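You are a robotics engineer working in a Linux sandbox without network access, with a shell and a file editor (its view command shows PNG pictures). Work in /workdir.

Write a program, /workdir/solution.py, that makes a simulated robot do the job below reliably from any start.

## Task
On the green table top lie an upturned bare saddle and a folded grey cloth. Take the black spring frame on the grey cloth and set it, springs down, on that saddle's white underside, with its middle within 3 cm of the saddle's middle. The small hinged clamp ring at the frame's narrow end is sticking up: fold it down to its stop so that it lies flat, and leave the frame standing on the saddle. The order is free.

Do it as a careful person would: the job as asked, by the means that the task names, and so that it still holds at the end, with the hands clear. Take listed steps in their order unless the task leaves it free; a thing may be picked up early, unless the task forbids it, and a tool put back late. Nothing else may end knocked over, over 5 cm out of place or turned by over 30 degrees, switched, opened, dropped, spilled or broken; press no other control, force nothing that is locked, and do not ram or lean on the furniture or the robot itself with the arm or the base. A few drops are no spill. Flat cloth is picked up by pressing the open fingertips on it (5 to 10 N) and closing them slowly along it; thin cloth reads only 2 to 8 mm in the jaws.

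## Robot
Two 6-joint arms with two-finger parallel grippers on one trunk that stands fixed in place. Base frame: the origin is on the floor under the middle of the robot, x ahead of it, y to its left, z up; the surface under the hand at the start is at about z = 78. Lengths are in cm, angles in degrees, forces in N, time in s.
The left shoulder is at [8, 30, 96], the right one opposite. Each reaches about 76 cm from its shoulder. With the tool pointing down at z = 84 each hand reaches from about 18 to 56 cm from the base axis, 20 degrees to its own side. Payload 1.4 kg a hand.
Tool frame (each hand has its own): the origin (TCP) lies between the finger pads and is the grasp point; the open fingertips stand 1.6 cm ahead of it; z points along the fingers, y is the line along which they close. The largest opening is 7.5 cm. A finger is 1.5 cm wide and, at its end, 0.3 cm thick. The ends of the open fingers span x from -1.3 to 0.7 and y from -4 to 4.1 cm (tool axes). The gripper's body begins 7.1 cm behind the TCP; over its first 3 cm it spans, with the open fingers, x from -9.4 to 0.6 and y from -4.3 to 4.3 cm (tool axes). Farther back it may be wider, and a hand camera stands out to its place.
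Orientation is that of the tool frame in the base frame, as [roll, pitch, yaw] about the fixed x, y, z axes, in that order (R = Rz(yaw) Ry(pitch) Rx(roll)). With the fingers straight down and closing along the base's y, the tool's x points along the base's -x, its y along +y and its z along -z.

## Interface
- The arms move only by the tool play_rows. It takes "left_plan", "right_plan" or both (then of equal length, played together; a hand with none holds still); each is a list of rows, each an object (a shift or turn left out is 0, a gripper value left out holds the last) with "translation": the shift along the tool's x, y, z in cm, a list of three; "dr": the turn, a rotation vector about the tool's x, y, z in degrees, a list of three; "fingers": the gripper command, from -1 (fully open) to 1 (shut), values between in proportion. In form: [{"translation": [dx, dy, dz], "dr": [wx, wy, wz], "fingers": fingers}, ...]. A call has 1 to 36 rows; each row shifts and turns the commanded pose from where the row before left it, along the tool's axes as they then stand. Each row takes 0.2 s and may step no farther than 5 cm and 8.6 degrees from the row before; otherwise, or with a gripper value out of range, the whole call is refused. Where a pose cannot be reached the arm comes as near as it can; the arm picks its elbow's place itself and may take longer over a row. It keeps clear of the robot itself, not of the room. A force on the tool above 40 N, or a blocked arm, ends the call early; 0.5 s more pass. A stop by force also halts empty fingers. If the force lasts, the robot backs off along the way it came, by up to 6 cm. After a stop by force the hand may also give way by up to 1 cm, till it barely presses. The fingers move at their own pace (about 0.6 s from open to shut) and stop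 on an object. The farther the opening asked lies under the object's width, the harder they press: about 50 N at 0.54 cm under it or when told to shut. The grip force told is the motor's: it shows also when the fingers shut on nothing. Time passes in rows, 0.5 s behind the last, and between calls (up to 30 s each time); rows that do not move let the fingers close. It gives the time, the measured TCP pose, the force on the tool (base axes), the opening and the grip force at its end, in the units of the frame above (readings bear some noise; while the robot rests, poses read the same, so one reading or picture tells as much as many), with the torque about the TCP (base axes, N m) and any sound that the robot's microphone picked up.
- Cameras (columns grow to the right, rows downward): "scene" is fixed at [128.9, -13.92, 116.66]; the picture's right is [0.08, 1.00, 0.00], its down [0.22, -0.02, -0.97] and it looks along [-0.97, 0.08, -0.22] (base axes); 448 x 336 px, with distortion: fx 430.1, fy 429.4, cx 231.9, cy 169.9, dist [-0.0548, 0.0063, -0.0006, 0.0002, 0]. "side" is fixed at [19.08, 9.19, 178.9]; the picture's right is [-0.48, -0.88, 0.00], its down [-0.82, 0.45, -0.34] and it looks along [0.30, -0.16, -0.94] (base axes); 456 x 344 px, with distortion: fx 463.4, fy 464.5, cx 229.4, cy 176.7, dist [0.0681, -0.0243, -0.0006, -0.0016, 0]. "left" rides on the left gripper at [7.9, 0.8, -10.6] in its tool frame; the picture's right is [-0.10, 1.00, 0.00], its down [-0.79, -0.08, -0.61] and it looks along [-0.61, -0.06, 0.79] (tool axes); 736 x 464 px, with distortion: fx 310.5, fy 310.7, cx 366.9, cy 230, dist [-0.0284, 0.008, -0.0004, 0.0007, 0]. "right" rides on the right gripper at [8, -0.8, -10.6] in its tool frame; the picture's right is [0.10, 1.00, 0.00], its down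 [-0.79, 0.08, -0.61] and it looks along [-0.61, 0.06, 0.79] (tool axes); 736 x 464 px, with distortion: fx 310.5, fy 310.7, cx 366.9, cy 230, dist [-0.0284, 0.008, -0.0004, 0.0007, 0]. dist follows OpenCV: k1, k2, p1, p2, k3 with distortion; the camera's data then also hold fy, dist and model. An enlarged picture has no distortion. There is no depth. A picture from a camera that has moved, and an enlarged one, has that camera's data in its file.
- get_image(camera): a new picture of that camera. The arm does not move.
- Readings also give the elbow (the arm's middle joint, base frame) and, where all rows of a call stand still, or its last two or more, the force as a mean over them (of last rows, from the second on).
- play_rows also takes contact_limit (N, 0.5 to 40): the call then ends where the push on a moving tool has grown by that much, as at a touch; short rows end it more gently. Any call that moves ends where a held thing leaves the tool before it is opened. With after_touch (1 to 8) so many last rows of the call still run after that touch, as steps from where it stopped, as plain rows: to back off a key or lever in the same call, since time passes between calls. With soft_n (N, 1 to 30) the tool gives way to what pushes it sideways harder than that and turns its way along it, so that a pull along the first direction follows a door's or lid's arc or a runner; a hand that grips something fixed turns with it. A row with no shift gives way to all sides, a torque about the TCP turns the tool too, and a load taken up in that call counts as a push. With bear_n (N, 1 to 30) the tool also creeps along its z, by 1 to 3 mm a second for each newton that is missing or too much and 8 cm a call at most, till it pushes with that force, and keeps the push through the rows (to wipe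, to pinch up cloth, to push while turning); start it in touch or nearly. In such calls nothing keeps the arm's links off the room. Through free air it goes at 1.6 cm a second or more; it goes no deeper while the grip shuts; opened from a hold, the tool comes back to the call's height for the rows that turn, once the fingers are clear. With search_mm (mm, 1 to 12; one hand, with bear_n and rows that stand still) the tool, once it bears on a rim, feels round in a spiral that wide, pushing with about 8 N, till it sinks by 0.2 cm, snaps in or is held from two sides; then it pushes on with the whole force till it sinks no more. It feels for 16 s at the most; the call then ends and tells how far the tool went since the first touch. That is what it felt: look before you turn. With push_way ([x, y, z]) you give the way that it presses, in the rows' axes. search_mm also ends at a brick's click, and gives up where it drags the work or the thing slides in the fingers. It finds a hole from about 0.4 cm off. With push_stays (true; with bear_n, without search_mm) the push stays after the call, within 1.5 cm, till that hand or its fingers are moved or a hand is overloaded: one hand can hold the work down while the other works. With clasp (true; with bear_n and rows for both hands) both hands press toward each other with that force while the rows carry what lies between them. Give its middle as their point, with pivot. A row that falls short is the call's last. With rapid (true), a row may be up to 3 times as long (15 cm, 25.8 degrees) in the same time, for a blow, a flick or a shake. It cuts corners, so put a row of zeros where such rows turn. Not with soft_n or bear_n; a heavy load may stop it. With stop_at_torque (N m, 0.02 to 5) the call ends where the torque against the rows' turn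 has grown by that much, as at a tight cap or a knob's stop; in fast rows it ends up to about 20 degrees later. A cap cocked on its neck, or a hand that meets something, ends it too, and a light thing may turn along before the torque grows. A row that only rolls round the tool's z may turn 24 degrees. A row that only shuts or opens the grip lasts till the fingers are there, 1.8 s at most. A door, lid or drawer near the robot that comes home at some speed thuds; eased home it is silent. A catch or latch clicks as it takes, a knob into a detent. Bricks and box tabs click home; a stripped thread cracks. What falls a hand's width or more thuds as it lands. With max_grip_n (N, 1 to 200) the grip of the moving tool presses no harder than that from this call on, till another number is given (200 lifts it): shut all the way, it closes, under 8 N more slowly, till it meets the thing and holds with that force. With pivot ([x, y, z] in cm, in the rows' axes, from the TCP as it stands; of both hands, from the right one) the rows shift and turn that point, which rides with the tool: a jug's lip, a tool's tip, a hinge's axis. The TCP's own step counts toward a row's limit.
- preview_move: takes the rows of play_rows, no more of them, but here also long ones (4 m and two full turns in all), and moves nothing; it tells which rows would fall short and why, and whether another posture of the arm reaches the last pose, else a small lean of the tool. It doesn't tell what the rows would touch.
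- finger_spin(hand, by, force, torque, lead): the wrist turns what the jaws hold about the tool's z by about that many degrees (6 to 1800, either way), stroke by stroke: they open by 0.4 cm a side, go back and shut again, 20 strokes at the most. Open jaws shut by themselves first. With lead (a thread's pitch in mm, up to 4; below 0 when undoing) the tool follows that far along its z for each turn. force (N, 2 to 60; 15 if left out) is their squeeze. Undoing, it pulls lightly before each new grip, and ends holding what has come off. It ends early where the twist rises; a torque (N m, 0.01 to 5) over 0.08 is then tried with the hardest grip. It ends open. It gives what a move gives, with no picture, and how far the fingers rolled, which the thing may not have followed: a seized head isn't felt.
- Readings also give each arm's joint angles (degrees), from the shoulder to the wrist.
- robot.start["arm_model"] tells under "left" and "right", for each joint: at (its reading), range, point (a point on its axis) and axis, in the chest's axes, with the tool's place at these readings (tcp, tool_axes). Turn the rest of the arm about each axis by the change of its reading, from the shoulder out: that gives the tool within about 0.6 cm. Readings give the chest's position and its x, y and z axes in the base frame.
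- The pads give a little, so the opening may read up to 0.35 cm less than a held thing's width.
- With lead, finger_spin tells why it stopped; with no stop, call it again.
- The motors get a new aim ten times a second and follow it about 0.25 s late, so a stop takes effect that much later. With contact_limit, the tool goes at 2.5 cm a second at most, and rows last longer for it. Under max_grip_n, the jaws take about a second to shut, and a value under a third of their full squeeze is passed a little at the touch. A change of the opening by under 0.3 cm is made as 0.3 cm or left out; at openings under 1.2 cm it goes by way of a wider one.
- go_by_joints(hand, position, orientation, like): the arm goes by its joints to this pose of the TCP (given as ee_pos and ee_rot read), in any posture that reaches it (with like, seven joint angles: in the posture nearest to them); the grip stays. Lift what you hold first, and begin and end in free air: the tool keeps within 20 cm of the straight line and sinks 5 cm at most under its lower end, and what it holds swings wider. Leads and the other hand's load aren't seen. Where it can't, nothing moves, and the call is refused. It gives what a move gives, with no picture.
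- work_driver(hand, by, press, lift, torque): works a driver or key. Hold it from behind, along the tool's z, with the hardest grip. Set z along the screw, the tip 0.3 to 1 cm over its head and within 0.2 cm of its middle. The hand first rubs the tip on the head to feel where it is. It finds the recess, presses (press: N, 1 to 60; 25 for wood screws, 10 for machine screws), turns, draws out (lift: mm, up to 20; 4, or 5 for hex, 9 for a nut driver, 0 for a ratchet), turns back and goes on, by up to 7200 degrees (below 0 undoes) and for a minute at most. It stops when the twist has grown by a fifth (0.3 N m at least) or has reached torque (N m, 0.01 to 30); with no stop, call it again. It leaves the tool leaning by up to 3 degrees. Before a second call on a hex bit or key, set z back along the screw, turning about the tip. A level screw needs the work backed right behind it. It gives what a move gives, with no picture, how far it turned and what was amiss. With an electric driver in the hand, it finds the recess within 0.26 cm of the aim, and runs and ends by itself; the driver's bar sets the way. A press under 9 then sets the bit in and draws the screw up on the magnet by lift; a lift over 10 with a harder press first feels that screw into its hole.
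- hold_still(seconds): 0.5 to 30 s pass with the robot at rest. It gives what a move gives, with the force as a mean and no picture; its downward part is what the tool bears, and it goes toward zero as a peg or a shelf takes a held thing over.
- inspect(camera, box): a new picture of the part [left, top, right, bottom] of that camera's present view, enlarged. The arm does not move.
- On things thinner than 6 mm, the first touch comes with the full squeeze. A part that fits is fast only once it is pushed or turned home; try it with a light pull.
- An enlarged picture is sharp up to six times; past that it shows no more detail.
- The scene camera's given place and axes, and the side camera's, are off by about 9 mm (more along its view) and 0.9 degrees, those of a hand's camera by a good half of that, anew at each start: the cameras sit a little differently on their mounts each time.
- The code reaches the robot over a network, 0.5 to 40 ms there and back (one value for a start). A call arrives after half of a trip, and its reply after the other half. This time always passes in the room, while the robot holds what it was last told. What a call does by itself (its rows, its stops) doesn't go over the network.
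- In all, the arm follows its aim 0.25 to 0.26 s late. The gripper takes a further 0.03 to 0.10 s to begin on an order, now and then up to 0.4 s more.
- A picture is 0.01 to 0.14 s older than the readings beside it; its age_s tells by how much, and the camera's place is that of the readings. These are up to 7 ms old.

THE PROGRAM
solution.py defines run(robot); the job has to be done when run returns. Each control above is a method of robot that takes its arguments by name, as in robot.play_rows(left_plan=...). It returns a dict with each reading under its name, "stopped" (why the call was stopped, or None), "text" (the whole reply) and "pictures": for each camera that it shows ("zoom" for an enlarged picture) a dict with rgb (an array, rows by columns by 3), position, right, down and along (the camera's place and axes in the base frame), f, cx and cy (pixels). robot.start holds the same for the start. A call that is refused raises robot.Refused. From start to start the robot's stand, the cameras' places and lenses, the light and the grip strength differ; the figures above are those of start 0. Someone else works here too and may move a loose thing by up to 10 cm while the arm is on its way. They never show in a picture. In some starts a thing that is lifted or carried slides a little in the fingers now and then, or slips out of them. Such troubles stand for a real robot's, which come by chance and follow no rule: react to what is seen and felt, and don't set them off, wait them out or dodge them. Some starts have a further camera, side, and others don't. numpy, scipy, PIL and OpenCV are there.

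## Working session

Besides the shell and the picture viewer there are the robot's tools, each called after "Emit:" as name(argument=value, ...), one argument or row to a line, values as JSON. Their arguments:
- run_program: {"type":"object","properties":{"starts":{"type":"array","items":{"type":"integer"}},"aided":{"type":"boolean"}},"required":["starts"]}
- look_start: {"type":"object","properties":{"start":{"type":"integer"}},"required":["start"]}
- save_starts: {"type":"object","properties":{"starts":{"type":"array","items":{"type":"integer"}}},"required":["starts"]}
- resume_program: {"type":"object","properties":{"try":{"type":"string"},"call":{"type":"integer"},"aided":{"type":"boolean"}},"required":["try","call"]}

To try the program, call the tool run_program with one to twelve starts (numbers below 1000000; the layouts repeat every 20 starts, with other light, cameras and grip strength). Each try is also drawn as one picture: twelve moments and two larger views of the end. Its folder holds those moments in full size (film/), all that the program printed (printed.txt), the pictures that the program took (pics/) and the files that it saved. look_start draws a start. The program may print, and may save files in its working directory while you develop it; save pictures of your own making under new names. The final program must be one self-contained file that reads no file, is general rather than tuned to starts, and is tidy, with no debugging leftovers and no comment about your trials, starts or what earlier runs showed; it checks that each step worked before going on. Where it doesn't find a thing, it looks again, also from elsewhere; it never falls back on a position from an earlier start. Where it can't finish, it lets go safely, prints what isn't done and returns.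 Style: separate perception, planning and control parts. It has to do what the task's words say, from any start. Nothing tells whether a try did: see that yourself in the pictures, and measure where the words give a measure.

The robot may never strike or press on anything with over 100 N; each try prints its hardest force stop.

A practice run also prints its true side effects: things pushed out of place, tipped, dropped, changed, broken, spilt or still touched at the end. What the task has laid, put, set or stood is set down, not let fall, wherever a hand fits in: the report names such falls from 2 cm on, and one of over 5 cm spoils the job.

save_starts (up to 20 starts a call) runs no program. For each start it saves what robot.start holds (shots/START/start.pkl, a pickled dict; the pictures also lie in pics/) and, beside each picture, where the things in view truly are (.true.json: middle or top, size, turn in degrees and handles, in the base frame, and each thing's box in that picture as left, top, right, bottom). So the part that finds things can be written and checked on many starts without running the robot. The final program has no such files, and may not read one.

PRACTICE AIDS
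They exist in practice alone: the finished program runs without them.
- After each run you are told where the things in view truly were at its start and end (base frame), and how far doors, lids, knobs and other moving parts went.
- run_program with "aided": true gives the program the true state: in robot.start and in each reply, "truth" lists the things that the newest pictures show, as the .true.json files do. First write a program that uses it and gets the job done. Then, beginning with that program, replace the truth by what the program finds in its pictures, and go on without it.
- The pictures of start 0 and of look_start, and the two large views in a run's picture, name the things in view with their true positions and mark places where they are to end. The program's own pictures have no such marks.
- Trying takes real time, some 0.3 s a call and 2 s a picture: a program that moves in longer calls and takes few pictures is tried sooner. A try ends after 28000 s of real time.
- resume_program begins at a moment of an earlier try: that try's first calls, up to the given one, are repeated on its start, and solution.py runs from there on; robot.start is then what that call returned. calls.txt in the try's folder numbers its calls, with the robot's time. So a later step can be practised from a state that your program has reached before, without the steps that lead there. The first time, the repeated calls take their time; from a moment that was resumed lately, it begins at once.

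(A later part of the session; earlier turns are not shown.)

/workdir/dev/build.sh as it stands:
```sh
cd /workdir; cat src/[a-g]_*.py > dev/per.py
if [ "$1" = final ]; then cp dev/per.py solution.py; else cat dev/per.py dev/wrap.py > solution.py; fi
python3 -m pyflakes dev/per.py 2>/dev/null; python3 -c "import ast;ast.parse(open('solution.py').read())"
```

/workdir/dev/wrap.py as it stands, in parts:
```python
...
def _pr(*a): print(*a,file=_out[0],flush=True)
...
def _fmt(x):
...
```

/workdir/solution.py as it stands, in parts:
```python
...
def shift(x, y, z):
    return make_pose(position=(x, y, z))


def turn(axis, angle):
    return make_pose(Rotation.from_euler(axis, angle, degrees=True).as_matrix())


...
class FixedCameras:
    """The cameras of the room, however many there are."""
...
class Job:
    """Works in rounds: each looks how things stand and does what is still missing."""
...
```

```bash
cd /workdir && cat src/f_control.py src/g_job.py dev/wrap.py
```

```text
# ----------------------------------------------------------------------------------------------
# Control: one hand
# ----------------------------------------------------------------------------------------------

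OPEN, SHUT = -1.0, 1.0
TRAVEL_Z = 96.0
MOST_TRAIL = 5.5  # an arm that trails its command by much more is taken for blocked


class Setback(Exception):
    """A step didn't work out; the job goes on from a fresh look."""


class Hand:
    """One arm with its gripper and camera.

    The joints are soft, so the commanded pose (aim) is kept apart from the measured one. What the
    camera sees is off by the same error as the arm's readings, so the two are used together.
    """

    def __init__(self, robot, name):
        self.robot, self.name = robot, name
        self.side = 1 if name == "left" else -1
        self.arm = Kinematics(robot.start, name)
        self.readings = robot.start
        self.aim, self.aim_is_known = self.pose, True
        self.fingers = OPEN
        self.given_mount = inverse(self.pose) @ View(robot.start["pictures"][name]).pose
        self.mount = Fit(self.given_mount, 0.4, 1.0)
        self.calibrate(robot.start["pictures"][name])

    @property
    def pose(self):
        rotation = Rotation.from_euler("xyz", self.readings[f"{self.name}_ee_rot"], degrees=True)
        return make_pose(rotation.as_matrix(), self.readings[f"{self.name}_ee_pos"])

    @property
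    def trail(self):
        return difference(self.aim, self.pose)

    @property
    def opening(self):
        return self.readings[f"{self.name}_width"]

    @property
    def holds_frame(self):
        return self.fingers == SHUT and self.opening > 1

    def check_hold(self):
        if not self.holds_frame:
            raise Setback("the spring frame has left the fingers")

    def play(self, rows):
        self.readings = self.robot.play_rows(**{f"{self.name}_plan": rows})

    def grip(self, fingers):
        self.play([{"fingers": fingers}])
        self.fingers = fingers

    def command(self, poses, step=3.5, angle=7.0):
        """Steps the commanded pose through poses."""
        aims = [self.aim]
        for pose in poses:
            aims += steps_between(aims[-1], pose, step, angle)
        for first in range(1, len(aims), 36):
            part = aims[first - 1:first + 36]
            rows = [inverse(before) @ after for before, after in zip(part, part[1:])]
            self.play([{"translation": row[:3, 3].tolist(),
                        "dr": Rotation.from_matrix(row[:3, :3]).as_rotvec(degrees=True).tolist()} for row in rows])
            self.aim = part[-1]
            if self.readings["stopped"] or "out of reach" in self.readings["text"]:
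                self.aim = displaced(self.pose, self.holds_frame * sag(self, self.pose))
                self.aim_is_known = False
                raise Setback(self.readings["stopped"] or f"the {self.name} hand fell short of a pose")

    def follow(self, poses, step=3.5, angle=7.0):
        """Moves the tool through poses, allowing for how far it now trails its command."""
        self.command([displaced(pose, self.trail) for pose in poses], step, angle)

    def settle(self, pose, within=0.3):
        """Corrects what is left of the way to a pose; a loaded arm is slowed, as it tends to overshoot."""
        pace = 0.3 if self.holds_frame else 1.5
        for _ in range(3):
            change = difference(pose, self.pose)
            change[2] = min(change[2], max(0, MOST_TRAIL - self.trail[2]))
            if np.linalg.norm(change[:3]) < within and np.linalg.norm(change[3:]) < 6 * within:
                break
            self.command([displaced(self.aim, 0.8 * change)], pace, 2 * pace)

    def travel(self, pose):
        """Takes the empty hand to a pose high over the work, rising first if it is low."""
        if np.all(np.less(gap(pose, self.aim), (1.5, 4))):
            return
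        rise = TRAVEL_Z - self.pose[2, 3]
        if rise > 2:
            self.command([shift(0, 0, rise) @ self.pose])
        if not self.aim_is_known:
            self.renew_aim()
        self.command([pose])

    def renew_aim(self):
        """Commands the present pose outright, since a stop leaves the commanded one uncertain."""
        self.aim, self.aim_is_known = self.pose, True
        self.readings = self.robot.go_by_joints(
            hand=self.name, position=self.readings[f"{self.name}_ee_pos"],
            orientation=self.readings[f"{self.name}_ee_rot"], like=self.readings[f"{self.name}_joint angles"])

    def lower(self):
        """Lowers the held frame till what lies under it has all its weight."""
        for _ in range(8):
            height = self.pose[2, 3]
            self.command([shift(0, 0, -1) @ self.pose], 0.7, 2)
            if height - self.pose[2, 3] < 0.25:
                return
        raise Setback("the spring frame hasn't come to stand on anything")

    def back_off(self):
        """Lets go and draws the hand out of the frame, up and back; shut fingers open only when clear."""
        if self.holds_frame:
            self.grip(OPEN)
        ahead = self.pose[:2, 2] / max(np.linalg.norm(self.pose[:2, 2]), 0.3)
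        self.command([shift(*(-back * ahead), up) @ self.pose for back, up in ((0.7, 3), (5, 7))], 1.5)
        if self.fingers == SHUT:
            self.grip(OPEN)

    def calibrate(self, picture):
        """Finds how the camera sits on the hand, unless an earlier picture showed that better."""
        view = View(picture)
        mount = camera_mount(view, view.pose @ inverse(self.given_mount), self.opening)
        if mount.score > self.mount.score:
            self.mount = mount

    def look(self):
        """A picture of this hand's camera, set right for how the camera sits, without the gripper."""
        picture = self.robot.get_image(camera=self.name)["pictures"][self.name]
        if self.mount.score < 0.7 and self.opening > 7:
            self.calibrate(picture)
        view = View(picture)
        tool = view.pose @ inverse(self.given_mount)
        view.pose = tool @ self.mount.pose
        hide_gripper(view, tool, self.opening)
        return view


# ----------------------------------------------------------------------------------------------
# Control: the job
# ----------------------------------------------------------------------------------------------

ROUNDS = 12
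FLAT = 2.0  # the largest reading of the ring's angle that counts as flat
OFF_MIDDLE = 2.0  # how far from the saddle's middle the frame may be measured


class Job:
    """Works in rounds: each looks how things stand and does what is still missing."""

    def __init__(self, robot):
        self.robot = robot
        self.hands = [Hand(robot, name) for name in HANDS]
        self.cameras = FixedCameras(robot)
        self.frame = self.saddle = None
        self.cloth = None  # the frame's pose before it was first lifted
        self.busy_hand = None  # the hand that is at the frame
        self.ring_flat = self.frame_set_down = self.frame_seated = False

    def other(self, hand):
        return self.hands[1 - self.hands.index(hand)]

    def park(self, *hands):
        for hand in hands:
            hand.travel(parking_place(hand))

    # Looking

    def all_views(self):
        """Pictures of the table: first from the fixed cameras, then from one hand after the other."""
        yield self.cameras.look()
        for hand in self.hands:
            self.park(self.other(hand))
            for y in (15, -10):
                post = table_viewpoint(hand, hand.side * y)
                if post is not None:
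                    hand.travel(post)
                    yield [hand.look()]
        self.park(*self.hands)

    def locate(self, finder, name):
        for views in self.all_views():
            best = max(map(finder, views), key=worth, default=NO_FIT)
            if worth(best) >= SURE_AFAR:
                return best.pose
        raise Setback(f"the {name} wasn't found")

    def survey(self):
        heights = (CLOTH_Z - 0.5,) if self.cloth is None else (TABLE_Z, CLOTH_Z, PAN_Z)
        self.saddle = level_at(self.locate(saddle_anywhere, "saddle"), PAN_Z)
        self.frame = self.locate(lambda view: frame_anywhere(view, heights), "spring frame")

    def examine(self, hand):
        """Finds the frame with a hand's own camera, and tells the ring's angle."""
        self.park(self.other(hand))
        for offsets in ((0, 20, -20, 40, -40), (25, -25, 45, -45)):
            post = frame_viewpoint(hand, self.frame, offsets)
            if post is None:
                continue
            hand.travel(post)
            view = hand.look()
            fit = frame_around(view, self.frame, 6)
            if worth(fit) < SURE_NEAR:
                fit = frame_around(view, self.frame, 14, range(-40, 41, 8))
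            if worth(fit) >= SURE_NEAR:
                self.frame = fit.pose
                return ring_angle_in(view, fit.pose)
        raise Setback("the spring frame isn't where it was seen")

    def watch_saddle(self, hand):
        """A hand's picture of the saddle, as a list; empty where the other hand is in its way."""
        post = saddle_viewpoint(hand, self.saddle, self.other(hand).pose)
        if post is not None:
            with suppress(Setback):
                hand.travel(post)
                return [hand.look()]
        self.park(hand)
        return []

    def compare(self, guesses, hand_views=()):
        """Finds the saddle anew and gives the frame's pose relative to it, or None."""
        middle, reach = (self.saddle[:3, 3] + guesses[0][:3, 3]) / 2, 26 + gap(self.saddle, guesses[0])[0] / 2
        saddle, relative = frame_and_saddle([*self.cameras.look_at(middle, reach), *hand_views], guesses, self.saddle)
        if saddle is not None:
            self.saddle = saddle
        elif hand_views:
            raise Setback("the saddle isn't where it was seen")
        return relative

    def find_hold(self, hand, held, hand_views=()):
        """The frame's pose in the tool's axes as the other cameras now see it, since it may slide."""
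        relative = self.compare([hand.pose @ turn("y", swing) @ held for swing in (0, 18, -18)], hand_views)
        return held if relative is None else inverse(hand.pose) @ self.saddle @ relative

    def check_seat(self):
        watcher = max(self.hands, key=lambda hand: hand.side * self.saddle[1, 3])
        self.park(self.other(watcher))
        relative = self.compare([self.frame], self.watch_saddle(watcher))
        if relative is None:
            raise Setback("the spring frame wasn't seen on the saddle")
        return np.hypot(*relative[:2, 3]) < OFF_MIDDLE and lean(relative) < 7 and abs(relative[2, 3]) < 2

    # Acting

    def approach(self, hand, pose):
        """Goes to a pose in the frame's axes and looks from there, till the frame is where it is expected."""
        self.busy_hand = hand
        for _ in range(3):
            hand.command([self.frame @ pose], 2.5, 6)
            hand.settle(self.frame @ pose, 0.6)
            view = hand.look()
            fit = refind_frame(view, self.frame)
            if fit.score < SURE_NEAR:
                raise Setback("the spring frame isn't where it was seen")
            moved, self.frame = gap(fit.pose, self.frame)[0], fit.pose
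            if moved < 1.5:
                break
        return view

    def leave_frame(self):
        """Takes the hand off the frame; one that holds it lets go only once it stands."""
        hand = self.busy_hand
        if hand is not None:
            if hand.holds_frame:
                hand.lower()
            self.busy_hand = None
            hand.back_off()

    def fold_ring(self, hand, plan, angle):
        """Pushes and presses the ring till a look from close by shows it flat."""
        hand.grip(SHUT)
        for tries in range(6):
            was_steep = angle > plan.STEEP
            angle = ring_angle_in(self.approach(hand, plan.ready(angle)), self.frame).angle
            if angle <= FLAT:
                self.leave_frame()
                return
            if angle > plan.STEEP:
                hand.command([self.frame @ plan.ready(angle)], 2, 5)
                hand.settle(self.frame @ plan.ready(angle))
                hand.follow([self.frame @ pose for pose in plan.push(angle, tries)], 0.6)
                hand.command([self.frame @ plan.behind(35, 4.5)], 1)
                angle = 30
            elif not was_steep:
                hand.settle(self.frame @ plan.ready(angle))
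                hand.command([self.frame @ pose for pose in plan.press(angle)], 0.5)
                hand.command([displaced(hand.aim, -(0.7 + 0.1 * tries) * sag(hand, hand.pose))], 0.6)
                hand.command([shift(0, 0, 3.5) @ hand.pose], 1)
                angle = 0
        raise Setback("the ring hasn't gone down to its stop")

    def pick_up(self, hand, grasp):
        """Takes the frame by its two rails and lifts it; gives its pose in the tool's axes."""
        self.examine(hand)
        self.approach(hand, APPROACH[0] @ grasp)
        hand.follow([self.frame @ APPROACH[1] @ grasp], 2)
        hand.follow([self.frame @ grasp], 1)
        hand.settle(self.frame @ grasp)
        hand.grip(SHUT)
        if not -0.5 < hand.opening - RAIL_SPAN < 0.9:
            hand.grip(OPEN)
            raise Setback("the fingers missed the rails")
        self.frame = standing(self.frame)
        if self.cloth is None:
            self.cloth = self.frame
        self.ring_flat = self.frame_set_down = False
        held = inverse(hand.pose) @ self.frame
        lifted = level_at(self.frame, HOVER_Z) @ inverse(held)
        hand.command([displaced(pose, sag(hand, pose)) for pose in (hand.pose, lifted)], 1.8, 3.5)
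        return held

    def bring_over(self, hand, held, place):
        """Takes the held frame, level and clear of the saddle's rim, as nearly over a place as it goes."""
        if lowest_point(hand.pose @ held) < PAN_Z + 2:
            with suppress(Setback):
                hand.follow([level_at(hand.pose @ held, HOVER_Z) @ inverse(held)], 0.8, 2)
            hand.check_hold()
        hover = level_at(place, HOVER_Z) @ inverse(held)
        distance = gap(hover, hand.pose)[0]
        with suppress(Setback):
            hand.follow([hover], np.clip(distance / 8, 0.3, 2.5), np.clip(distance, 1, 5))
            hand.settle(hover, 0.7)
        hand.check_hold()

    def line_up(self, hand, held, seat):
        """Brings the frame over its seat on the saddle; gives its pose in the tool's axes."""
        held = self.find_hold(hand, held)
        for tries in range(5):
            self.bring_over(hand, held, self.saddle @ seat)
            held = self.find_hold(hand, held, self.watch_saddle(self.other(hand)))
            miss = difference(self.saddle @ seat, hand.pose @ held)
            if np.linalg.norm(miss[:2]) < 1.2 + 0.2 * tries and np.linalg.norm(miss[3:]) < 6 + tries:
                return held
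        raise Setback("the spring frame couldn't be brought over the saddle")

    def set_down(self, hand, held, place):
        """Lowers the frame onto a place and lets go; an arm that stops on the way sinks the rest by itself."""
        tool = place @ inverse(held)
        with suppress(Setback):
            hand.follow([shift(0, 0, 1.5) @ tool], 0.7, 2)
            hand.follow([tool], 0.5, 2)
        hand.check_hold()
        self.leave_frame()
        self.frame = place

    def carry_to_saddle(self, plan):
        """Stands the frame on the saddle, or puts it back if it can't be lined up there."""
        hand, seat = plan.hand, inverse(self.saddle) @ plan.place
        held = self.pick_up(hand, plan.grasp)
        try:
            held = self.line_up(hand, held, seat)
        except Setback:
            if hand.holds_frame:
                self.park(self.other(hand))
                self.bring_over(hand, held, self.frame)
                self.set_down(hand, held, self.frame)
            raise
        self.set_down(hand, held, self.saddle @ seat)
        self.frame_set_down = True

    def bring_into_reach(self):
        """Stands the frame on the cloth in such a way that one hand can take it on to the saddle."""
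        cloth = level_at(self.frame if self.cloth is None else self.cloth, CLOTH_Z)
        plan = plan_relay(self.hands, self.frame, self.saddle, cloth)
        if plan is None:
            raise Setback("the spring frame or the saddle is out of reach")
        held = self.pick_up(plan.hand, plan.grasp)
        self.bring_over(plan.hand, held, plan.place)
        self.set_down(plan.hand, held, plan.place)

    def advance(self):
        """One round."""
        self.ring_flat = self.frame_seated = False
        self.leave_frame()
        if self.frame is None:
            self.survey()
        folding = plan_fold(self.hands, self.frame)
        if folding is None:
            raise Setback("the ring is out of reach")
        ring = self.examine(folding[0])
        if ring.angle > FLAT or ring.lead < 0.8:
            self.fold_ring(*folding, ring.angle if ring.lead >= 0.8 and ring.angle < 25 else 80)
        self.ring_flat = True
        self.frame_seated = self.frame_set_down and self.check_seat()
        if not self.frame_seated:
            plan = plan_carry(self.hands, self.frame, self.saddle)
            if plan is None:
                self.bring_into_reach()
            else:
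                self.carry_to_saddle(plan)

    def withdraw(self):
        """Gets both hands clear of the work, the idle one first, as far as they will go."""
        for hand in sorted(self.hands, key=lambda hand: hand is self.busy_hand):
            with suppress(Setback, self.robot.Refused):
                if hand is self.busy_hand:
                    self.leave_frame()
                self.park(hand)

    def work(self):
        for _ in range(ROUNDS):
            try:
                self.advance()
            except (Setback, self.robot.Refused) as setback:
                print(f"Looking again: {setback}")
                self.frame = None
                self.withdraw()
            if self.ring_flat and self.frame_seated:
                break
        self.withdraw()


def run(robot):
    job = Job(robot)
    job.work()
    if not job.ring_flat:
        print("Not done: the clamp ring wasn't seen to lie flat.")
    if not job.frame_seated:
        print("Not done: the spring frame wasn't seen to stand in the middle of the saddle.")


# ---- dev wrap
import pickle as _pk, time as _tm, traceback as _tb
np.set_printoptions(precision=2,suppress=True,linewidth=200)
_out=[None]; _st={}
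def _pr(*a): print(*a,file=_out[0],flush=True)
class _Log:
    def __init__(s,robot): s._r=robot; s.start=robot.start; s.Refused=robot.Refused; s.log=[('start',{},robot.start)]
    def __getattr__(s,n):
        f=getattr(s._r,n)
        def g(**kw):
            r=f(**kw); s.log.append((n,kw,r))
            if n=='play_rows':
                h='left' if 'left_plan' in kw else 'right'
                _pr(f"   #{len(s.log)-1} t={r['t']} {h[0]} {len(kw[h+'_plan'])} rows -> {r[h+'_ee_pos']} w={r[h+'_width']}",r['stopped'] or '', 'SHORT' if 'out of reach' in r['text'] else '', r.get('sound',''))
            else:
                o=''
                if 'truth' in r:
                    th=r['truth']; th=th['things'] if isinstance(th,dict) else th
                    for t in th:
                        if t['name'] in('spring frame','seat post clamp','bicycle saddle','folded cleaning cloth') and t['centre'][0]<78 and abs(t['centre'][1])<45:
                            v=t.get('now') if 'now' in t else (t['centre'],t.get('yaw'),t.get('tilt'))
                            if _st.get(t['name'])!=v: o+=f" TRUE {t['name'][:6]} {v}"
                            _st[t['name']]=v
                _pr(f"   #{len(s.log)-1} {n} {kw.get('camera','')}{o}")
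            return r
        return g
def _fmt(x):
    if isinstance(x,Fit): return f'Fit({x.score:.2f} seen {x.seen:.2f} {_fmt(x.pose)})'
    if isinstance(x,Ring): return f'Ring({x.angle} {x.lead:.1f})'
    if isinstance(x,np.ndarray) and x.shape==(4,4): return f'{x[:3,3]} hd {heading(x):.1f} lean {lean(x):.1f}'
    if isinstance(x,Hand): return x.name
    if isinstance(x,CarryPlan): return f'{x.hand.name} tilt {180-lean(x.grasp):.0f} place hd {heading(x.place):.0f}'
    if isinstance(x,tuple): return '('+', '.join(map(_fmt,x))+')'
    if isinstance(x,(FoldPlan,View)): return ''
    return str(x)
def _spy(n):
    f=globals()[n]
    def g(*a,**k):
        t=_tm.process_time(); r=f(*a,**k); _pr(f'  {n}: {_fmt(r)} [{_tm.process_time()-t:.1f}s]'); return r
    globals()[n]=g
for _n in 'frame_anywhere frame_around saddle_anywhere saddle_around refind_frame ring_angle_in frame_and_saddle plan_carry plan_relay plan_fold camera_mount'.split(): _spy(_n)
def _spym(n):
    f=getattr(Job,n)
    def g(*a,**k):
        _pr(n.upper())
        try: return f(*a,**k)
        except Setback as e: _pr('SETBACK',n,e); raise
    setattr(Job,n,g)
for _n in [n for n,v in vars(Job).items() if callable(v) and n not in('other','__init__','all_views','work')]: _spym(_n)
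_cmd=Hand.command
def _c(s,*a,**k):
    _cmd(s,*a,**k); _pr('        trail',difference(s.aim,s.pose))
Hand.command=_c
_run=run
def run(robot):
    w=_Log(robot); _out[0]=open('log.txt','w')
    try: _run(w)
    except BaseException: _pr(_tb.format_exc()); raise
    finally: _pk.dump(w.log,open('log.pkl','wb'))
```

```bash
cd /workdir && cat > dev/v_noside.py <<'EOF'

_fc=FixedCameras.__init__
def _fci(s,robot):
    _fc(s,robot); s.first_views.pop('side',None)
FixedCameras.__init__=_fci
EOF
sh dev/build.sh && cat dev/v_noside.py >> solution.py && cat dev/sum.py
```

```text
import sys,glob,re
for d in sorted(glob.glob(f'/workdir/runs/{sys.argv[1]}_*')):
    t=open(d+'/log.txt').read(); o=[]
    for l in t.split('\n'):
        m=re.search(r'Ring\((\S+) (\S+)\)',l)
        if m: o.append(f'r{float(m[1]):g}/{m[2]}')
        m=re.search(r'TRUE seat p (\S+)',l)
        if m: o.append(f'T{m[1]}')
        if l.startswith('SETBACK work') or l.startswith('SETBACK advance') or l.startswith('SETBACK survey'): o.append('['+re.sub(r'stopped in row|the commanded.*|.left hand.','',l[16:])+']')
        if l=='PICK_UP': o.append('PICK')
        m=re.search(r'frame_and_saddle: .*, (\[.*)\) \[',l)
        if m: o.append('rel('+','.join(f'{float(x):.1f}' for x in re.findall(r'-?[0-9]+\.[0-9]*',m[1]))+')')
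        if 'frame_and_saddle' in l and 'None' in l: o.append('relNone')
        if 'Traceback' in l: o.append('CRASH')
    print(d.split('/')[-1],' '.join(o))
```

Emit:
run_program(
  starts=[36,37,38,39,40,41],
  aided=true,
)

```text
start 36: the program ran to its end; ended at 84 s after 56 calls; force stops 0; side effects: none; picture: runs/019_start36/film.png
truly, at the start (base frame, cm): spring frame middle [56.9, 13.0, 84.3], turned -90.0 degrees; bicycle saddle middle [55.9, -17.6, 82.4], turned -111.0 degrees; seat post clamp middle [58.6, 13.0, 89.3], turned to 80.0 degrees (shut 0.0, open 100.0); flange nut middle [51.0, -31.6, 78.3], turned -50.0 degrees; flange nut middle [55.1, -36.6, 78.3], turned -21.0 degrees; flange nut middle [57.0, -33.7, 78.3], turned -67.0 degrees; flange nut middle [57.2, -35.0, 78.3], turned -44.0 degrees; flange nut middle [58.9, -32.0, 78.3], turned -90.0 degrees; folded cleaning cloth middle [57.0, 13.0, 79.0], turned -90.0 degrees; torn bag of nuts middle [72.2, -38.7, 79.4]
truly, at the end (base frame, cm): spring frame middle [55.8, -18.1, 90.1], turned -133.0 degrees; bicycle saddle middle [55.9, -17.6, 82.4], turned -111.0 degrees; seat post clamp middle [58.2, -20.3, 93.2], turned to -0.0 degrees (shut 0.0, open 100.0); flange nut middle [51.0, -31.6, 78.3], turned -50.0 degrees; flange nut middle [55.1, -36.6, 78.3], turned -21.0 degrees; flange nut middle [57.0, -33.7, 78.3], turned -67.0 degrees; flange nut middle [57.2, -35.0, 78.3], turned -44.0 degrees; flange nut middle [58.9, -32.0, 78.3], turned -90.0 degrees; folded cleaning cloth middle [57.0, 13.0, 79.0], turned -90.0 degrees; torn bag of nuts middle [72.2, -38.7, 79.4]; bottle cap middle [59.3, -71.6, 81.0], turned -53.0 degrees
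truly, parts that move: seat post clamp turns from 0 (shut) to 100 (open) degrees: 80 at the start, -0 to 80 on the way, -0 at the end; seat post clamp turns from 0 (shut) to 100 (open) degrees: 13 at the start, -0 to 13 on the way, -0 at the end; seat post clamp turns from 0 (shut) to 100 (open) degrees: -0 at the start, -0 to -0 on the way, -0 at the end; seat post clamp turns from 0 (shut) to 100 (open) degrees: -0 at the start, -0 to -0 on the way, -0 at the end

start 37: the program ran to its end; ended at 87 s after 57 calls; force stops 0; side effects: none; picture: runs/019_start37/film.png
truly, at the start (base frame, cm): spring frame middle [56.9, 13.0, 84.3], turned -90.0 degrees; bicycle saddle middle [55.9, -17.6, 82.4], turned -111.0 degrees; seat post clamp middle [58.6, 13.0, 89.3], turned to 80.0 degrees (shut 0.0, open 100.0); flange nut middle [51.0, -31.6, 78.3], turned -50.0 degrees; flange nut middle [55.1, -36.6, 78.3], turned -21.0 degrees; flange nut middle [57.0, -33.7, 78.3], turned -67.0 degrees; flange nut middle [57.2, -35.0, 78.3], turned -44.0 degrees; flange nut middle [58.9, -32.0, 78.3], turned -90.0 degrees; folded cleaning cloth middle [57.0, 13.0, 79.0], turned -90.0 degrees; torn bag of nuts middle [72.2, -38.7, 79.4]
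truly, at the end (base frame, cm): spring frame middle [55.7, -17.7, 90.1], turned -137.0 degrees; bicycle saddle middle [55.9, -17.6, 82.4], turned -111.0 degrees; seat post clamp middle [57.9, -20.1, 93.2], turned to -0.0 degrees (shut 0.0, open 100.0); flange nut middle [51.0, -31.6, 78.3], turned -50.0 degrees; flange nut middle [55.1, -36.6, 78.3], turned -21.0 degrees; flange nut middle [57.0, -33.7, 78.3], turned -67.0 degrees; flange nut middle [57.2, -35.0, 78.3], turned -44.0 degrees; flange nut middle [58.9, -32.0, 78.3], turned -90.0 degrees; folded cleaning cloth middle [57.0, 13.0, 79.0], turned -90.0 degrees; torn bag of nuts middle [72.2, -38.7, 79.4]
truly, parts that move: seat post clamp turns from 0 (shut) to 100 (open) degrees: 80 at the start, -0 to 80 on the way, -0 at the end; seat post clamp turns from 0 (shut) to 100 (open) degrees: 27.5 at the start, -0 to 27.5 on the way, -0 at the end; seat post clamp turns from 0 (shut) to 100 (open) degrees: -0 at the start, -0 to -0 on the way, -0 at the end; seat post clamp turns from 0 (shut) to 100 (open) degrees: -0 at the start, -0 to -0 on the way, -0 at the end; seat post clamp turns from 0 (shut) to 100 (open) degrees: -0 at the start, -0 to -0 on the way, -0 at the end

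start 38: the program ran to its end; ended at 84 s after 55 calls; force stops 0; side effects: none; picture: runs/019_start38/film.png
truly, at the start (base frame, cm): spring frame middle [56.9, 13.0, 84.3], turned -90.0 degrees; bicycle saddle middle [55.9, -17.6, 82.4], turned -111.0 degrees; seat post clamp middle [58.6, 13.0, 89.3], turned to 80.0 degrees (shut 0.0, open 100.0); flange nut middle [51.0, -31.6, 78.3], turned -50.0 degrees; flange nut middle [55.1, -36.6, 78.3], turned -21.0 degrees; flange nut middle [57.0, -33.7, 78.3], turned -67.0 degrees; flange nut middle [57.2, -35.0, 78.3], turned -44.0 degrees; flange nut middle [58.9, -32.0, 78.3], turned -90.0 degrees; folded cleaning cloth middle [57.0, 13.0, 79.0], turned -90.0 degrees; torn bag of nuts middle [72.2, -38.7, 79.4]
truly, at the end (base frame, cm): spring frame middle [55.7, -17.7, 90.1], turned -137.0 degrees; bicycle saddle middle [55.9, -17.6, 82.4], turned -111.0 degrees; seat post clamp middle [57.9, -20.1, 93.2], turned to -0.0 degrees (shut 0.0, open 100.0); flange nut middle [51.0, -31.6, 78.3], turned -50.0 degrees; flange nut middle [55.1, -36.6, 78.3], turned -21.0 degrees; flange nut middle [57.0, -33.7, 78.3], turned -67.0 degrees; flange nut middle [57.2, -35.0, 78.3], turned -44.0 degrees; flange nut middle [58.9, -32.0, 78.3], turned -90.0 degrees; folded cleaning cloth middle [57.0, 13.0, 79.0], turned -90.0 degrees; torn bag of nuts middle [72.2, -38.7, 79.4]
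truly, parts that move: seat post clamp turns from 0 (shut) to 100 (open) degrees: 80 at the start, -0 to 80 on the way, -0 at the end; seat post clamp turns from 0 (shut) to 100 (open) degrees: 25.3 at the start, -0 to 25.3 on the way, -0 at the end; seat post clamp turns from 0 (shut) to 100 (open) degrees: -0 at the start, -0 to -0 on the way, -0 at the end; seat post clamp turns from 0 (shut) to 100 (open) degrees: -0 at the start, -0 to -0 on the way, -0 at the end; seat post clamp turns from 0 (shut) to 100 (open) degrees: -0 at the start, -0 to -0 on the way, -0 at the end

start 39: the program ran to its end; ended at 96 s after 67 calls; force stops 0; side effects: none; picture: runs/019_start39/film.png
truly, at the start (base frame, cm): spring frame middle [56.9, 13.0, 84.3], turned -90.0 degrees; bicycle saddle middle [55.9, -17.6, 82.4], turned -111.0 degrees; seat post clamp middle [58.6, 13.0, 89.3], turned to 80.0 degrees (shut 0.0, open 100.0); flange nut middle [51.0, -31.6, 78.3], turned -50.0 degrees; flange nut middle [55.1, -36.6, 78.3], turned -21.0 degrees; flange nut middle [57.0, -33.7, 78.3], turned -67.0 degrees; flange nut middle [57.2, -35.0, 78.3], turned -44.0 degrees; flange nut middle [58.9, -32.0, 78.3], turned -90.0 degrees; folded cleaning cloth middle [57.0, 13.0, 79.0], turned -90.0 degrees; torn bag of nuts middle [72.2, -38.7, 79.4]
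truly, at the end (base frame, cm): spring frame middle [55.3, -18.0, 90.1], turned -136.0 degrees; bicycle saddle middle [55.9, -17.6, 82.4], turned -111.0 degrees; seat post clamp middle [57.6, -20.3, 93.2], turned to -0.0 degrees (shut 0.0, open 100.0); flange nut middle [51.0, -31.6, 78.3], turned -50.0 degrees; flange nut middle [55.1, -36.6, 78.3], turned -21.0 degrees; flange nut middle [57.0, -33.7, 78.3], turned -67.0 degrees; flange nut middle [57.2, -35.0, 78.3], turned -44.0 degrees; flange nut middle [58.9, -32.0, 78.3], turned -90.0 degrees; folded cleaning cloth middle [57.0, 13.0, 79.0], turned -90.0 degrees; torn bag of nuts middle [72.2, -38.7, 79.4]; bottle cap middle [59.3, -71.6, 81.0], turned -53.0 degrees
truly, parts that move: seat post clamp turns from 0 (shut) to 100 (open) degrees: 80 at the start, -0 to 80 on the way, -0 at the end; seat post clamp turns from 0 (shut) to 100 (open) degrees: 25.9 at the start, 6.5 to 25.9 on the way, 6.5 at the end; seat post clamp turns from 0 (shut) to 100 (open) degrees: -0 at the start, -0 to -0 on the way, -0 at the end; seat post clamp turns from 0 (shut) to 100 (open) degrees: -0 at the start, -0 to -0 on the way, -0 at the end; seat post clamp turns from 0 (shut) to 100 (open) degrees: 6.5 at the start, -0 to 6.5 on the way, -0 at the end; seat post clamp turns from 0 (shut) to 100 (open) degrees: -0 at the start, -0 to -0 on the way, -0 at the end

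start 40: the program ran to its end; ended at 86 s after 56 calls; force stops 0; side effects: none; picture: runs/019_start40/film.png
truly, at the start (base frame, cm): spring frame middle [51.9, 13.0, 84.3], turned -90.0 degrees; bicycle saddle middle [50.9, -17.6, 82.4], turned -111.0 degrees; seat post clamp middle [53.6, 13.0, 89.3], turned to 80.0 degrees (shut 0.0, open 100.0); flange nut middle [46.0, -31.6, 78.3], turned -50.0 degrees; flange nut middle [50.1, -36.6, 78.3], turned -21.0 degrees; flange nut middle [52.0, -33.7, 78.3], turned -67.0 degrees; flange nut middle [52.2, -35.0, 78.3], turned -44.0 degrees; flange nut middle [53.9, -32.0, 78.3], turned -90.0 degrees; folded cleaning cloth middle [52.0, 13.0, 79.0], turned -90.0 degrees; torn bag of nuts middle [67.2, -38.7, 79.4]; water bottle middle [62.9, -65.0, 81.0], turned -53.0 degrees
truly, at the end (base frame, cm): spring frame middle [49.6, -17.6, 90.1], turned -141.0 degrees; bicycle saddle middle [50.9, -17.6, 82.4], turned -111.0 degrees; seat post clamp middle [51.7, -20.1, 93.2], turned to -0.0 degrees (shut 0.0, open 100.0); flange nut middle [46.0, -31.6, 78.3], turned -50.0 degrees; flange nut middle [50.1, -36.6, 78.3], turned -21.0 degrees; flange nut middle [52.2, -35.0, 78.3], turned -44.0 degrees; flange nut middle [52.0, -33.7, 78.3], turned -67.0 degrees; flange nut middle [53.9, -32.0, 78.3], turned -90.0 degrees; folded cleaning cloth middle [52.0, 13.0, 79.0], turned -90.0 degrees; torn bag of nuts middle [67.2, -38.7, 79.4]; bottle cap middle [54.3, -71.6, 81.0], turned -53.0 degrees; water bottle middle [62.9, -65.0, 81.0], turned -53.0 degrees
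truly, parts that move: seat post clamp turns from 0 (shut) to 100 (open) degrees: 80 at the start, -0 to 80 on the way, -0 at the end; seat post clamp turns from 0 (shut) to 100 (open) degrees: 22.6 at the start, -0 to 22.6 on the way, -0 at the end; seat post clamp turns from 0 (shut) to 100 (open) degrees: -0 at the start, -0 to -0 on the way, -0 at the end; seat post clamp turns from 0 (shut) to 100 (open) degrees: -0 at the start, -0 to -0 on the way, -0 at the end; seat post clamp turns from 0 (shut) to 100 (open) degrees: -0 at the start, -0 to -0 on the way, -0 at the end

start 41: the program ran to its end; ended at 106 s after 71 calls; force stops 0; side effects: none; picture: runs/019_start41/film.png
truly, at the start (base frame, cm): spring frame middle [56.9, 18.0, 84.3], turned -90.0 degrees; bicycle saddle middle [55.9, -12.6, 82.4], turned -111.0 degrees; seat post clamp middle [58.6, 18.0, 89.3], turned to 80.0 degrees (shut 0.0, open 100.0); flange nut middle [51.0, -26.6, 78.3], turned -50.0 degrees; flange nut middle [55.1, -31.6, 78.3], turned -21.0 degrees; flange nut middle [57.0, -28.7, 78.3], turned -67.0 degrees; flange nut middle [57.2, -30.0, 78.3], turned -44.0 degrees; flange nut middle [58.9, -27.0, 78.3], turned -90.0 degrees; folded cleaning cloth middle [57.0, 18.0, 79.0], turned -90.0 degrees; torn bag of nuts middle [72.2, -33.7, 79.4]; water bottle middle [67.9, -60.0, 81.0], turned -53.0 degrees
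truly, at the end (base frame, cm): spring frame middle [55.1, -12.5, 90.1], turned -134.0 degrees; bicycle saddle middle [55.9, -12.6, 82.4], turned -111.0 degrees; seat post clamp middle [57.4, -14.8, 93.2], turned to -0.0 degrees (shut 0.0, open 100.0); flange nut middle [51.0, -26.6, 78.3], turned -50.0 degrees; flange nut middle [55.1, -31.6, 78.3], turned -21.0 degrees; flange nut middle [57.2, -30.0, 78.3], turned -44.0 degrees; flange nut middle [57.0, -28.7, 78.3], turned -67.0 degrees; flange nut middle [58.9, -27.0, 78.3], turned -90.0 degrees; folded cleaning cloth middle [56.7, 18.2, 79.0], turned -87.0 degrees; bottle cap middle [59.3, -66.6, 81.0], turned -53.0 degrees; torn bag of nuts middle [72.2, -33.7, 79.4]; water bottle middle [67.9, -60.0, 81.0], turned -53.0 degrees
truly, parts that move: seat post clamp turns from 0 (shut) to 100 (open) degrees: 80 at the start, -0 to 80 on the way, -0 at the end; seat post clamp turns from 0 (shut) to 100 (open) degrees: 20.2 at the start, -0 to 20.2 on the way, -0 at the end; seat post clamp turns from 0 (shut) to 100 (open) degrees: -0 at the start, -0 to -0 on the way, -0 at the end; seat post clamp turns from 0 (shut) to 100 (open) degrees: -0 at the start, -0 to -0 on the way, -0 at the end; seat post clamp turns from 0 (shut) to 100 (open) degrees: -0 at the start, -0 to -0 on the way, -0 at the end
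Looking again: stopped in row 9 (left hand): the held thing left the tool; the commanded pose is now the measured one
```

```bash
cd /workdir && cat > dev/v_wrong.py <<'EOF'

_sv=Job.survey; _n=[0]
def _sv2(s):
    _sv(s); _n[0]+=1
    if _n[0]==1:
        rng=np.random.default_rng(int(abs(s.robot.start['left_wrist_force'][0])*1000+s.robot.start['left_ee_pos'][0]*100))
        a,b=rng.uniform(0,2*np.pi,2)
        s.frame=shift(9*np.cos(a),9*np.sin(a),0)@s.frame@turn('z',rng.uniform(-20,20))
        s.saddle=shift(9*np.cos(b),9*np.sin(b),0)@s.saddle@turn('z',rng.uniform(-20,20))
        _pr('WRONG',_fmt(s.frame),_fmt(s.saddle))
Job.survey=_sv2
EOF
cat > dev/v_relay.py <<'EOF'

_pc=plan_carry; _k=[0]
def plan_carry(*a):
    _k[0]+=1
    return None if _k[0]==1 else _pc(*a)
EOF
sh dev/build.sh && cat dev/v_wrong.py >> solution.py
```

```text
(no output)
```

Emit:
run_program(
  starts=[42,43,44,45,60],
  aided=true,
)

```text
start 42: the program ran to its end; ended at 142 s after 96 calls; force stops 0; side effects: none; picture: runs/020_start42/film.png
truly, at the start (base frame, cm): spring frame middle [56.9, 13.0, 84.3], turned -90.0 degrees; bicycle saddle middle [55.9, -17.6, 82.4], turned -111.0 degrees; seat post clamp middle [58.6, 13.0, 89.3], turned to 80.0 degrees (shut 0.0, open 100.0); flange nut middle [51.0, -31.6, 78.3], turned -50.0 degrees; flange nut middle [55.1, -36.6, 78.3], turned -21.0 degrees; flange nut middle [57.0, -33.7, 78.3], turned -67.0 degrees; flange nut middle [57.2, -35.0, 78.3], turned -44.0 degrees; flange nut middle [58.9, -32.0, 78.3], turned -90.0 degrees; folded cleaning cloth middle [57.0, 13.0, 79.0], turned -90.0 degrees; torn bag of nuts middle [72.2, -38.7, 79.4]
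truly, at the end (base frame, cm): spring frame middle [55.4, -17.7, 90.1], turned -136.0 degrees; bicycle saddle middle [55.9, -17.6, 82.4], turned -111.0 degrees; seat post clamp middle [57.7, -20.1, 93.2], turned to -0.0 degrees (shut 0.0, open 100.0); flange nut middle [51.0, -31.6, 78.3], turned -50.0 degrees; flange nut middle [55.1, -36.6, 78.3], turned -21.0 degrees; flange nut middle [57.0, -33.7, 78.3], turned -67.0 degrees; flange nut middle [57.2, -35.0, 78.3], turned -44.0 degrees; flange nut middle [58.9, -32.0, 78.3], turned -90.0 degrees; folded cleaning cloth middle [57.5, 12.8, 79.0], turned -92.0 degrees; torn bag of nuts middle [72.2, -38.7, 79.4]
truly, parts that move: seat post clamp turns from 0 (shut) to 100 (open) degrees: 80 at the start, 0 to 80 on the way, -0 at the end; seat post clamp turns from 0 (shut) to 100 (open) degrees: 20 at the start, 0.7 to 20 on the way, 0.7 at the end; seat post clamp turns from 0 (shut) to 100 (open) degrees: -0 at the start, -0 to -0 on the way, -0 at the end; seat post clamp turns from 0 (shut) to 100 (open) degrees: -0 at the start, -0 to -0 on the way, -0 at the end; seat post clamp turns from 0 (shut) to 100 (open) degrees: 0 at the start, 0 to 0 on the way, 0 at the end
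Looking again: stopped in row 9 (left hand): the held thing left the tool; the commanded pose is now the measured one
Looking again: the spring frame has left the fingers

start 43: the program ran to its end; ended at 95 s after 60 calls; force stops 0; side effects: none; picture: runs/020_start43/film.png
truly, at the start (base frame, cm): spring frame middle [51.9, 13.0, 84.3], turned -90.0 degrees; bicycle saddle middle [50.9, -17.6, 82.4], turned -111.0 degrees; seat post clamp middle [53.6, 13.0, 89.3], turned to 80.0 degrees (shut 0.0, open 100.0); flange nut middle [46.0, -31.6, 78.3], turned -50.0 degrees; flange nut middle [50.1, -36.6, 78.3], turned -21.0 degrees; flange nut middle [52.0, -33.7, 78.3], turned -67.0 degrees; flange nut middle [52.2, -35.0, 78.3], turned -44.0 degrees; flange nut middle [53.9, -32.0, 78.3], turned -90.0 degrees; folded cleaning cloth middle [52.0, 13.0, 79.0], turned -90.0 degrees; torn bag of nuts middle [67.2, -38.7, 79.4]; water bottle middle [62.9, -65.0, 81.0], turned -53.0 degrees
truly, at the end (base frame, cm): spring frame middle [50.0, -17.4, 90.1], turned -137.0 degrees; bicycle saddle middle [50.9, -17.6, 82.4], turned -111.0 degrees; seat post clamp middle [52.2, -19.8, 93.2], turned to -0.0 degrees (shut 0.0, open 100.0); flange nut middle [46.0, -31.6, 78.3], turned -50.0 degrees; flange nut middle [50.1, -36.6, 78.3], turned -21.0 degrees; flange nut middle [52.0, -33.7, 78.3], turned -67.0 degrees; flange nut middle [52.2, -35.0, 78.3], turned -44.0 degrees; flange nut middle [53.9, -32.0, 78.3], turned -90.0 degrees; folded cleaning cloth middle [52.0, 12.9, 79.0], turned -90.0 degrees; torn bag of nuts middle [67.2, -38.7, 79.4]; bottle cap middle [54.3, -71.6, 81.0], turned -53.0 degrees; water bottle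 middle [62.9, -65.0, 81.0], turned -53.0 degrees
truly, parts that move: seat post clamp turns from 0 (shut) to 100 (open) degrees: 80 at the start, -0 to 80 on the way, -0 at the end; seat post clamp turns from 0 (shut) to 100 (open) degrees: 26.6 at the start, -0 to 26.6 on the way, -0 at the end; seat post clamp turns from 0 (shut) to 100 (open) degrees: -0 at the start, -0 to -0 on the way, -0 at the end; seat post clamp turns from 0 (shut) to 100 (open) degrees: -0 at the start, -0 to -0 on the way, -0 at the end; seat post clamp turns from 0 (shut) to 100 (open) degrees: -0 at the start, -0 to -0 on the way, -0 at the end

start 44: the program ran to its end; ended at 91 s after 63 calls; force stops 0; side effects: none; picture: runs/020_start44/film.png
truly, at the start (base frame, cm): spring frame middle [56.9, 18.0, 84.3], turned -90.0 degrees; bicycle saddle middle [55.9, -12.6, 82.4], turned -111.0 degrees; seat post clamp middle [58.6, 18.0, 89.3], turned to 80.0 degrees (shut 0.0, open 100.0); flange nut middle [51.0, -26.6, 78.3], turned -50.0 degrees; flange nut middle [55.1, -31.6, 78.3], turned -21.0 degrees; flange nut middle [57.0, -28.7, 78.3], turned -67.0 degrees; flange nut middle [57.2, -30.0, 78.3], turned -44.0 degrees; flange nut middle [58.9, -27.0, 78.3], turned -90.0 degrees; folded cleaning cloth middle [57.0, 18.0, 79.0], turned -90.0 degrees; torn bag of nuts middle [72.2, -33.7, 79.4]; water bottle middle [67.9, -60.0, 81.0], turned -53.0 degrees
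truly, at the end (base frame, cm): spring frame middle [55.7, -13.1, 90.1], turned -135.0 degrees; bicycle saddle middle [55.9, -12.6, 82.4], turned -111.0 degrees; seat post clamp middle [58.0, -15.4, 93.2], turned to -0.0 degrees (shut 0.0, open 100.0); flange nut middle [51.0, -26.6, 78.3], turned -50.0 degrees; flange nut middle [55.1, -31.6, 78.3], turned -21.0 degrees; flange nut middle [57.2, -30.0, 78.3], turned -44.0 degrees; flange nut middle [57.0, -28.7, 78.3], turned -67.0 degrees; flange nut middle [58.9, -27.0, 78.3], turned -90.0 degrees; folded cleaning cloth middle [57.0, 18.0, 79.0], turned -90.0 degrees; torn bag of nuts middle [72.2, -33.7, 79.4]; bottle cap middle [59.3, -66.6, 81.0], turned -53.0 degrees; water bottle middle [67.9, -60.0, 81.0], turned -53.0 degrees
truly, parts that move: seat post clamp turns from 0 (shut) to 100 (open) degrees: 80 at the start, -0 to 80 on the way, -0 at the end; seat post clamp turns from 0 (shut) to 100 (open) degrees: 26.1 at the start, -0 to 26.1 on the way, -0 at the end; seat post clamp turns from 0 (shut) to 100 (open) degrees: -0 at the start, -0 to -0 on the way, -0 at the end; seat post clamp turns from 0 (shut) to 100 (open) degrees: -0 at the start, -0 to -0 on the way, -0 at the end; seat post clamp turns from 0 (shut) to 100 (open) degrees: -0 at the start, -0 to -0 on the way, -0 at the end

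start 45: the program ran to its end; ended at 131 s after 85 calls; force stops 0; side effects: none; picture: runs/020_start45/film.png
truly, at the start (base frame, cm): spring frame middle [56.9, 13.0, 84.3], turned -90.0 degrees; bicycle saddle middle [55.9, -17.6, 82.4], turned -111.0 degrees; seat post clamp middle [58.6, 13.0, 89.3], turned to 80.0 degrees (shut 0.0, open 100.0); flange nut middle [51.0, -31.6, 78.3], turned -50.0 degrees; flange nut middle [55.1, -36.6, 78.3], turned -21.0 degrees; flange nut middle [57.0, -33.7, 78.3], turned -67.0 degrees; flange nut middle [57.2, -35.0, 78.3], turned -44.0 degrees; flange nut middle [58.9, -32.0, 78.3], turned -90.0 degrees; folded cleaning cloth middle [57.0, 13.0, 79.0], turned -90.0 degrees; torn bag of nuts middle [72.2, -38.7, 79.4]
truly, at the end (base frame, cm): spring frame middle [56.1, -17.3, 90.1], turned -82.0 degrees; bicycle saddle middle [55.9, -17.6, 82.4], turned -111.0 degrees; seat post clamp middle [59.4, -16.9, 93.2], turned to -0.0 degrees (shut 0.0, open 100.0); flange nut middle [51.0, -31.6, 78.3], turned -50.0 degrees; flange nut middle [55.1, -36.6, 78.3], turned -21.0 degrees; flange nut middle [57.0, -33.7, 78.3], turned -67.0 degrees; flange nut middle [57.2, -35.0, 78.3], turned -44.0 degrees; flange nut middle [58.9, -32.0, 78.3], turned -90.0 degrees; folded cleaning cloth middle [57.0, 13.0, 79.0], turned -90.0 degrees; torn bag of nuts middle [72.2, -38.7, 79.4]; bottle cap middle [59.3, -71.6, 81.0], turned -53.0 degrees
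truly, parts that move: seat post clamp turns from 0 (shut) to 100 (open) degrees: 80 at the start, -0 to 80 on the way, -0 at the end; seat post clamp turns from 0 (shut) to 100 (open) degrees: 31.4 at the start, -0 to 31.4 on the way, -0 at the end; seat post clamp turns from 0 (shut) to 100 (open) degrees: -0 at the start, -0 to -0 on the way, -0 at the end; seat post clamp turns from 0 (shut) to 100 (open) degrees: -0 at the start, -0 to -0 on the way, -0 at the end; seat post clamp turns from 0 (shut) to 100 (open) degrees: -0 at the start, -0 to -0 on the way, -0 at the end

start 60: the program ran to its end; ended at 107 s after 68 calls; force stops 0; side effects: none; picture: runs/020_start60/film.png
truly, at the start (base frame, cm): spring frame middle [51.9, 13.0, 84.3], turned -90.0 degrees; bicycle saddle middle [50.9, -17.6, 82.4], turned -111.0 degrees; seat post clamp middle [53.6, 13.0, 89.3], turned to 80.0 degrees (shut 0.0, open 100.0); flange nut middle [46.0, -31.6, 78.3], turned -50.0 degrees; flange nut middle [50.1, -36.6, 78.3], turned -21.0 degrees; flange nut middle [52.0, -33.7, 78.3], turned -67.0 degrees; flange nut middle [52.2, -35.0, 78.3], turned -44.0 degrees; flange nut middle [53.9, -32.0, 78.3], turned -90.0 degrees; folded cleaning cloth middle [52.0, 13.0, 79.0], turned -90.0 degrees; torn bag of nuts middle [67.2, -38.7, 79.4]; water bottle middle [62.9, -65.0, 81.0], turned -53.0 degrees; bottle cap middle [54.3, -71.6, 81.0], turned -53.0 degrees
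truly, at the end (base frame, cm): spring frame middle [50.2, -17.8, 90.1], turned -139.0 degrees; bicycle saddle middle [50.9, -17.6, 82.4], turned -111.0 degrees; seat post clamp middle [52.3, -20.3, 93.2], turned to -0.0 degrees (shut 0.0, open 100.0); flange nut middle [46.0, -31.6, 78.3], turned -50.0 degrees; flange nut middle [50.1, -36.6, 78.3], turned -21.0 degrees; flange nut middle [52.2, -35.0, 78.3], turned -44.0 degrees; flange nut middle [52.0, -33.7, 78.3], turned -67.0 degrees; flange nut middle [53.9, -32.0, 78.3], turned -90.0 degrees; folded cleaning cloth middle [52.0, 13.0, 79.0], turned -90.0 degrees; torn bag of nuts middle [67.2, -38.7, 79.4]; bottle cap middle [54.3, -71.6, 81.0], turned -53.0 degrees; water bottle middle [62.9, -65.0, 81.0], turned -53.0 degrees
truly, parts that move: seat post clamp turns from 0 (shut) to 100 (open) degrees: 80 at the start, -0 to 80 on the way, -0 at the end; seat post clamp turns from 0 (shut) to 100 (open) degrees: 30.8 at the start, -0 to 30.8 on the way, -0 at the end; seat post clamp turns from 0 (shut) to 100 (open) degrees: -0 at the start, -0 to -0 on the way, -0 at the end; seat post clamp turns from 0 (shut) to 100 (open) degrees: -0 at the start, -0 to -0 on the way, -0 at the end; seat post clamp turns from 0 (shut) to 100 (open) degrees: -0 at the start, -0 to -0 on the way, -0 at the end
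Looking again: the spring frame isn't where it was seen
```

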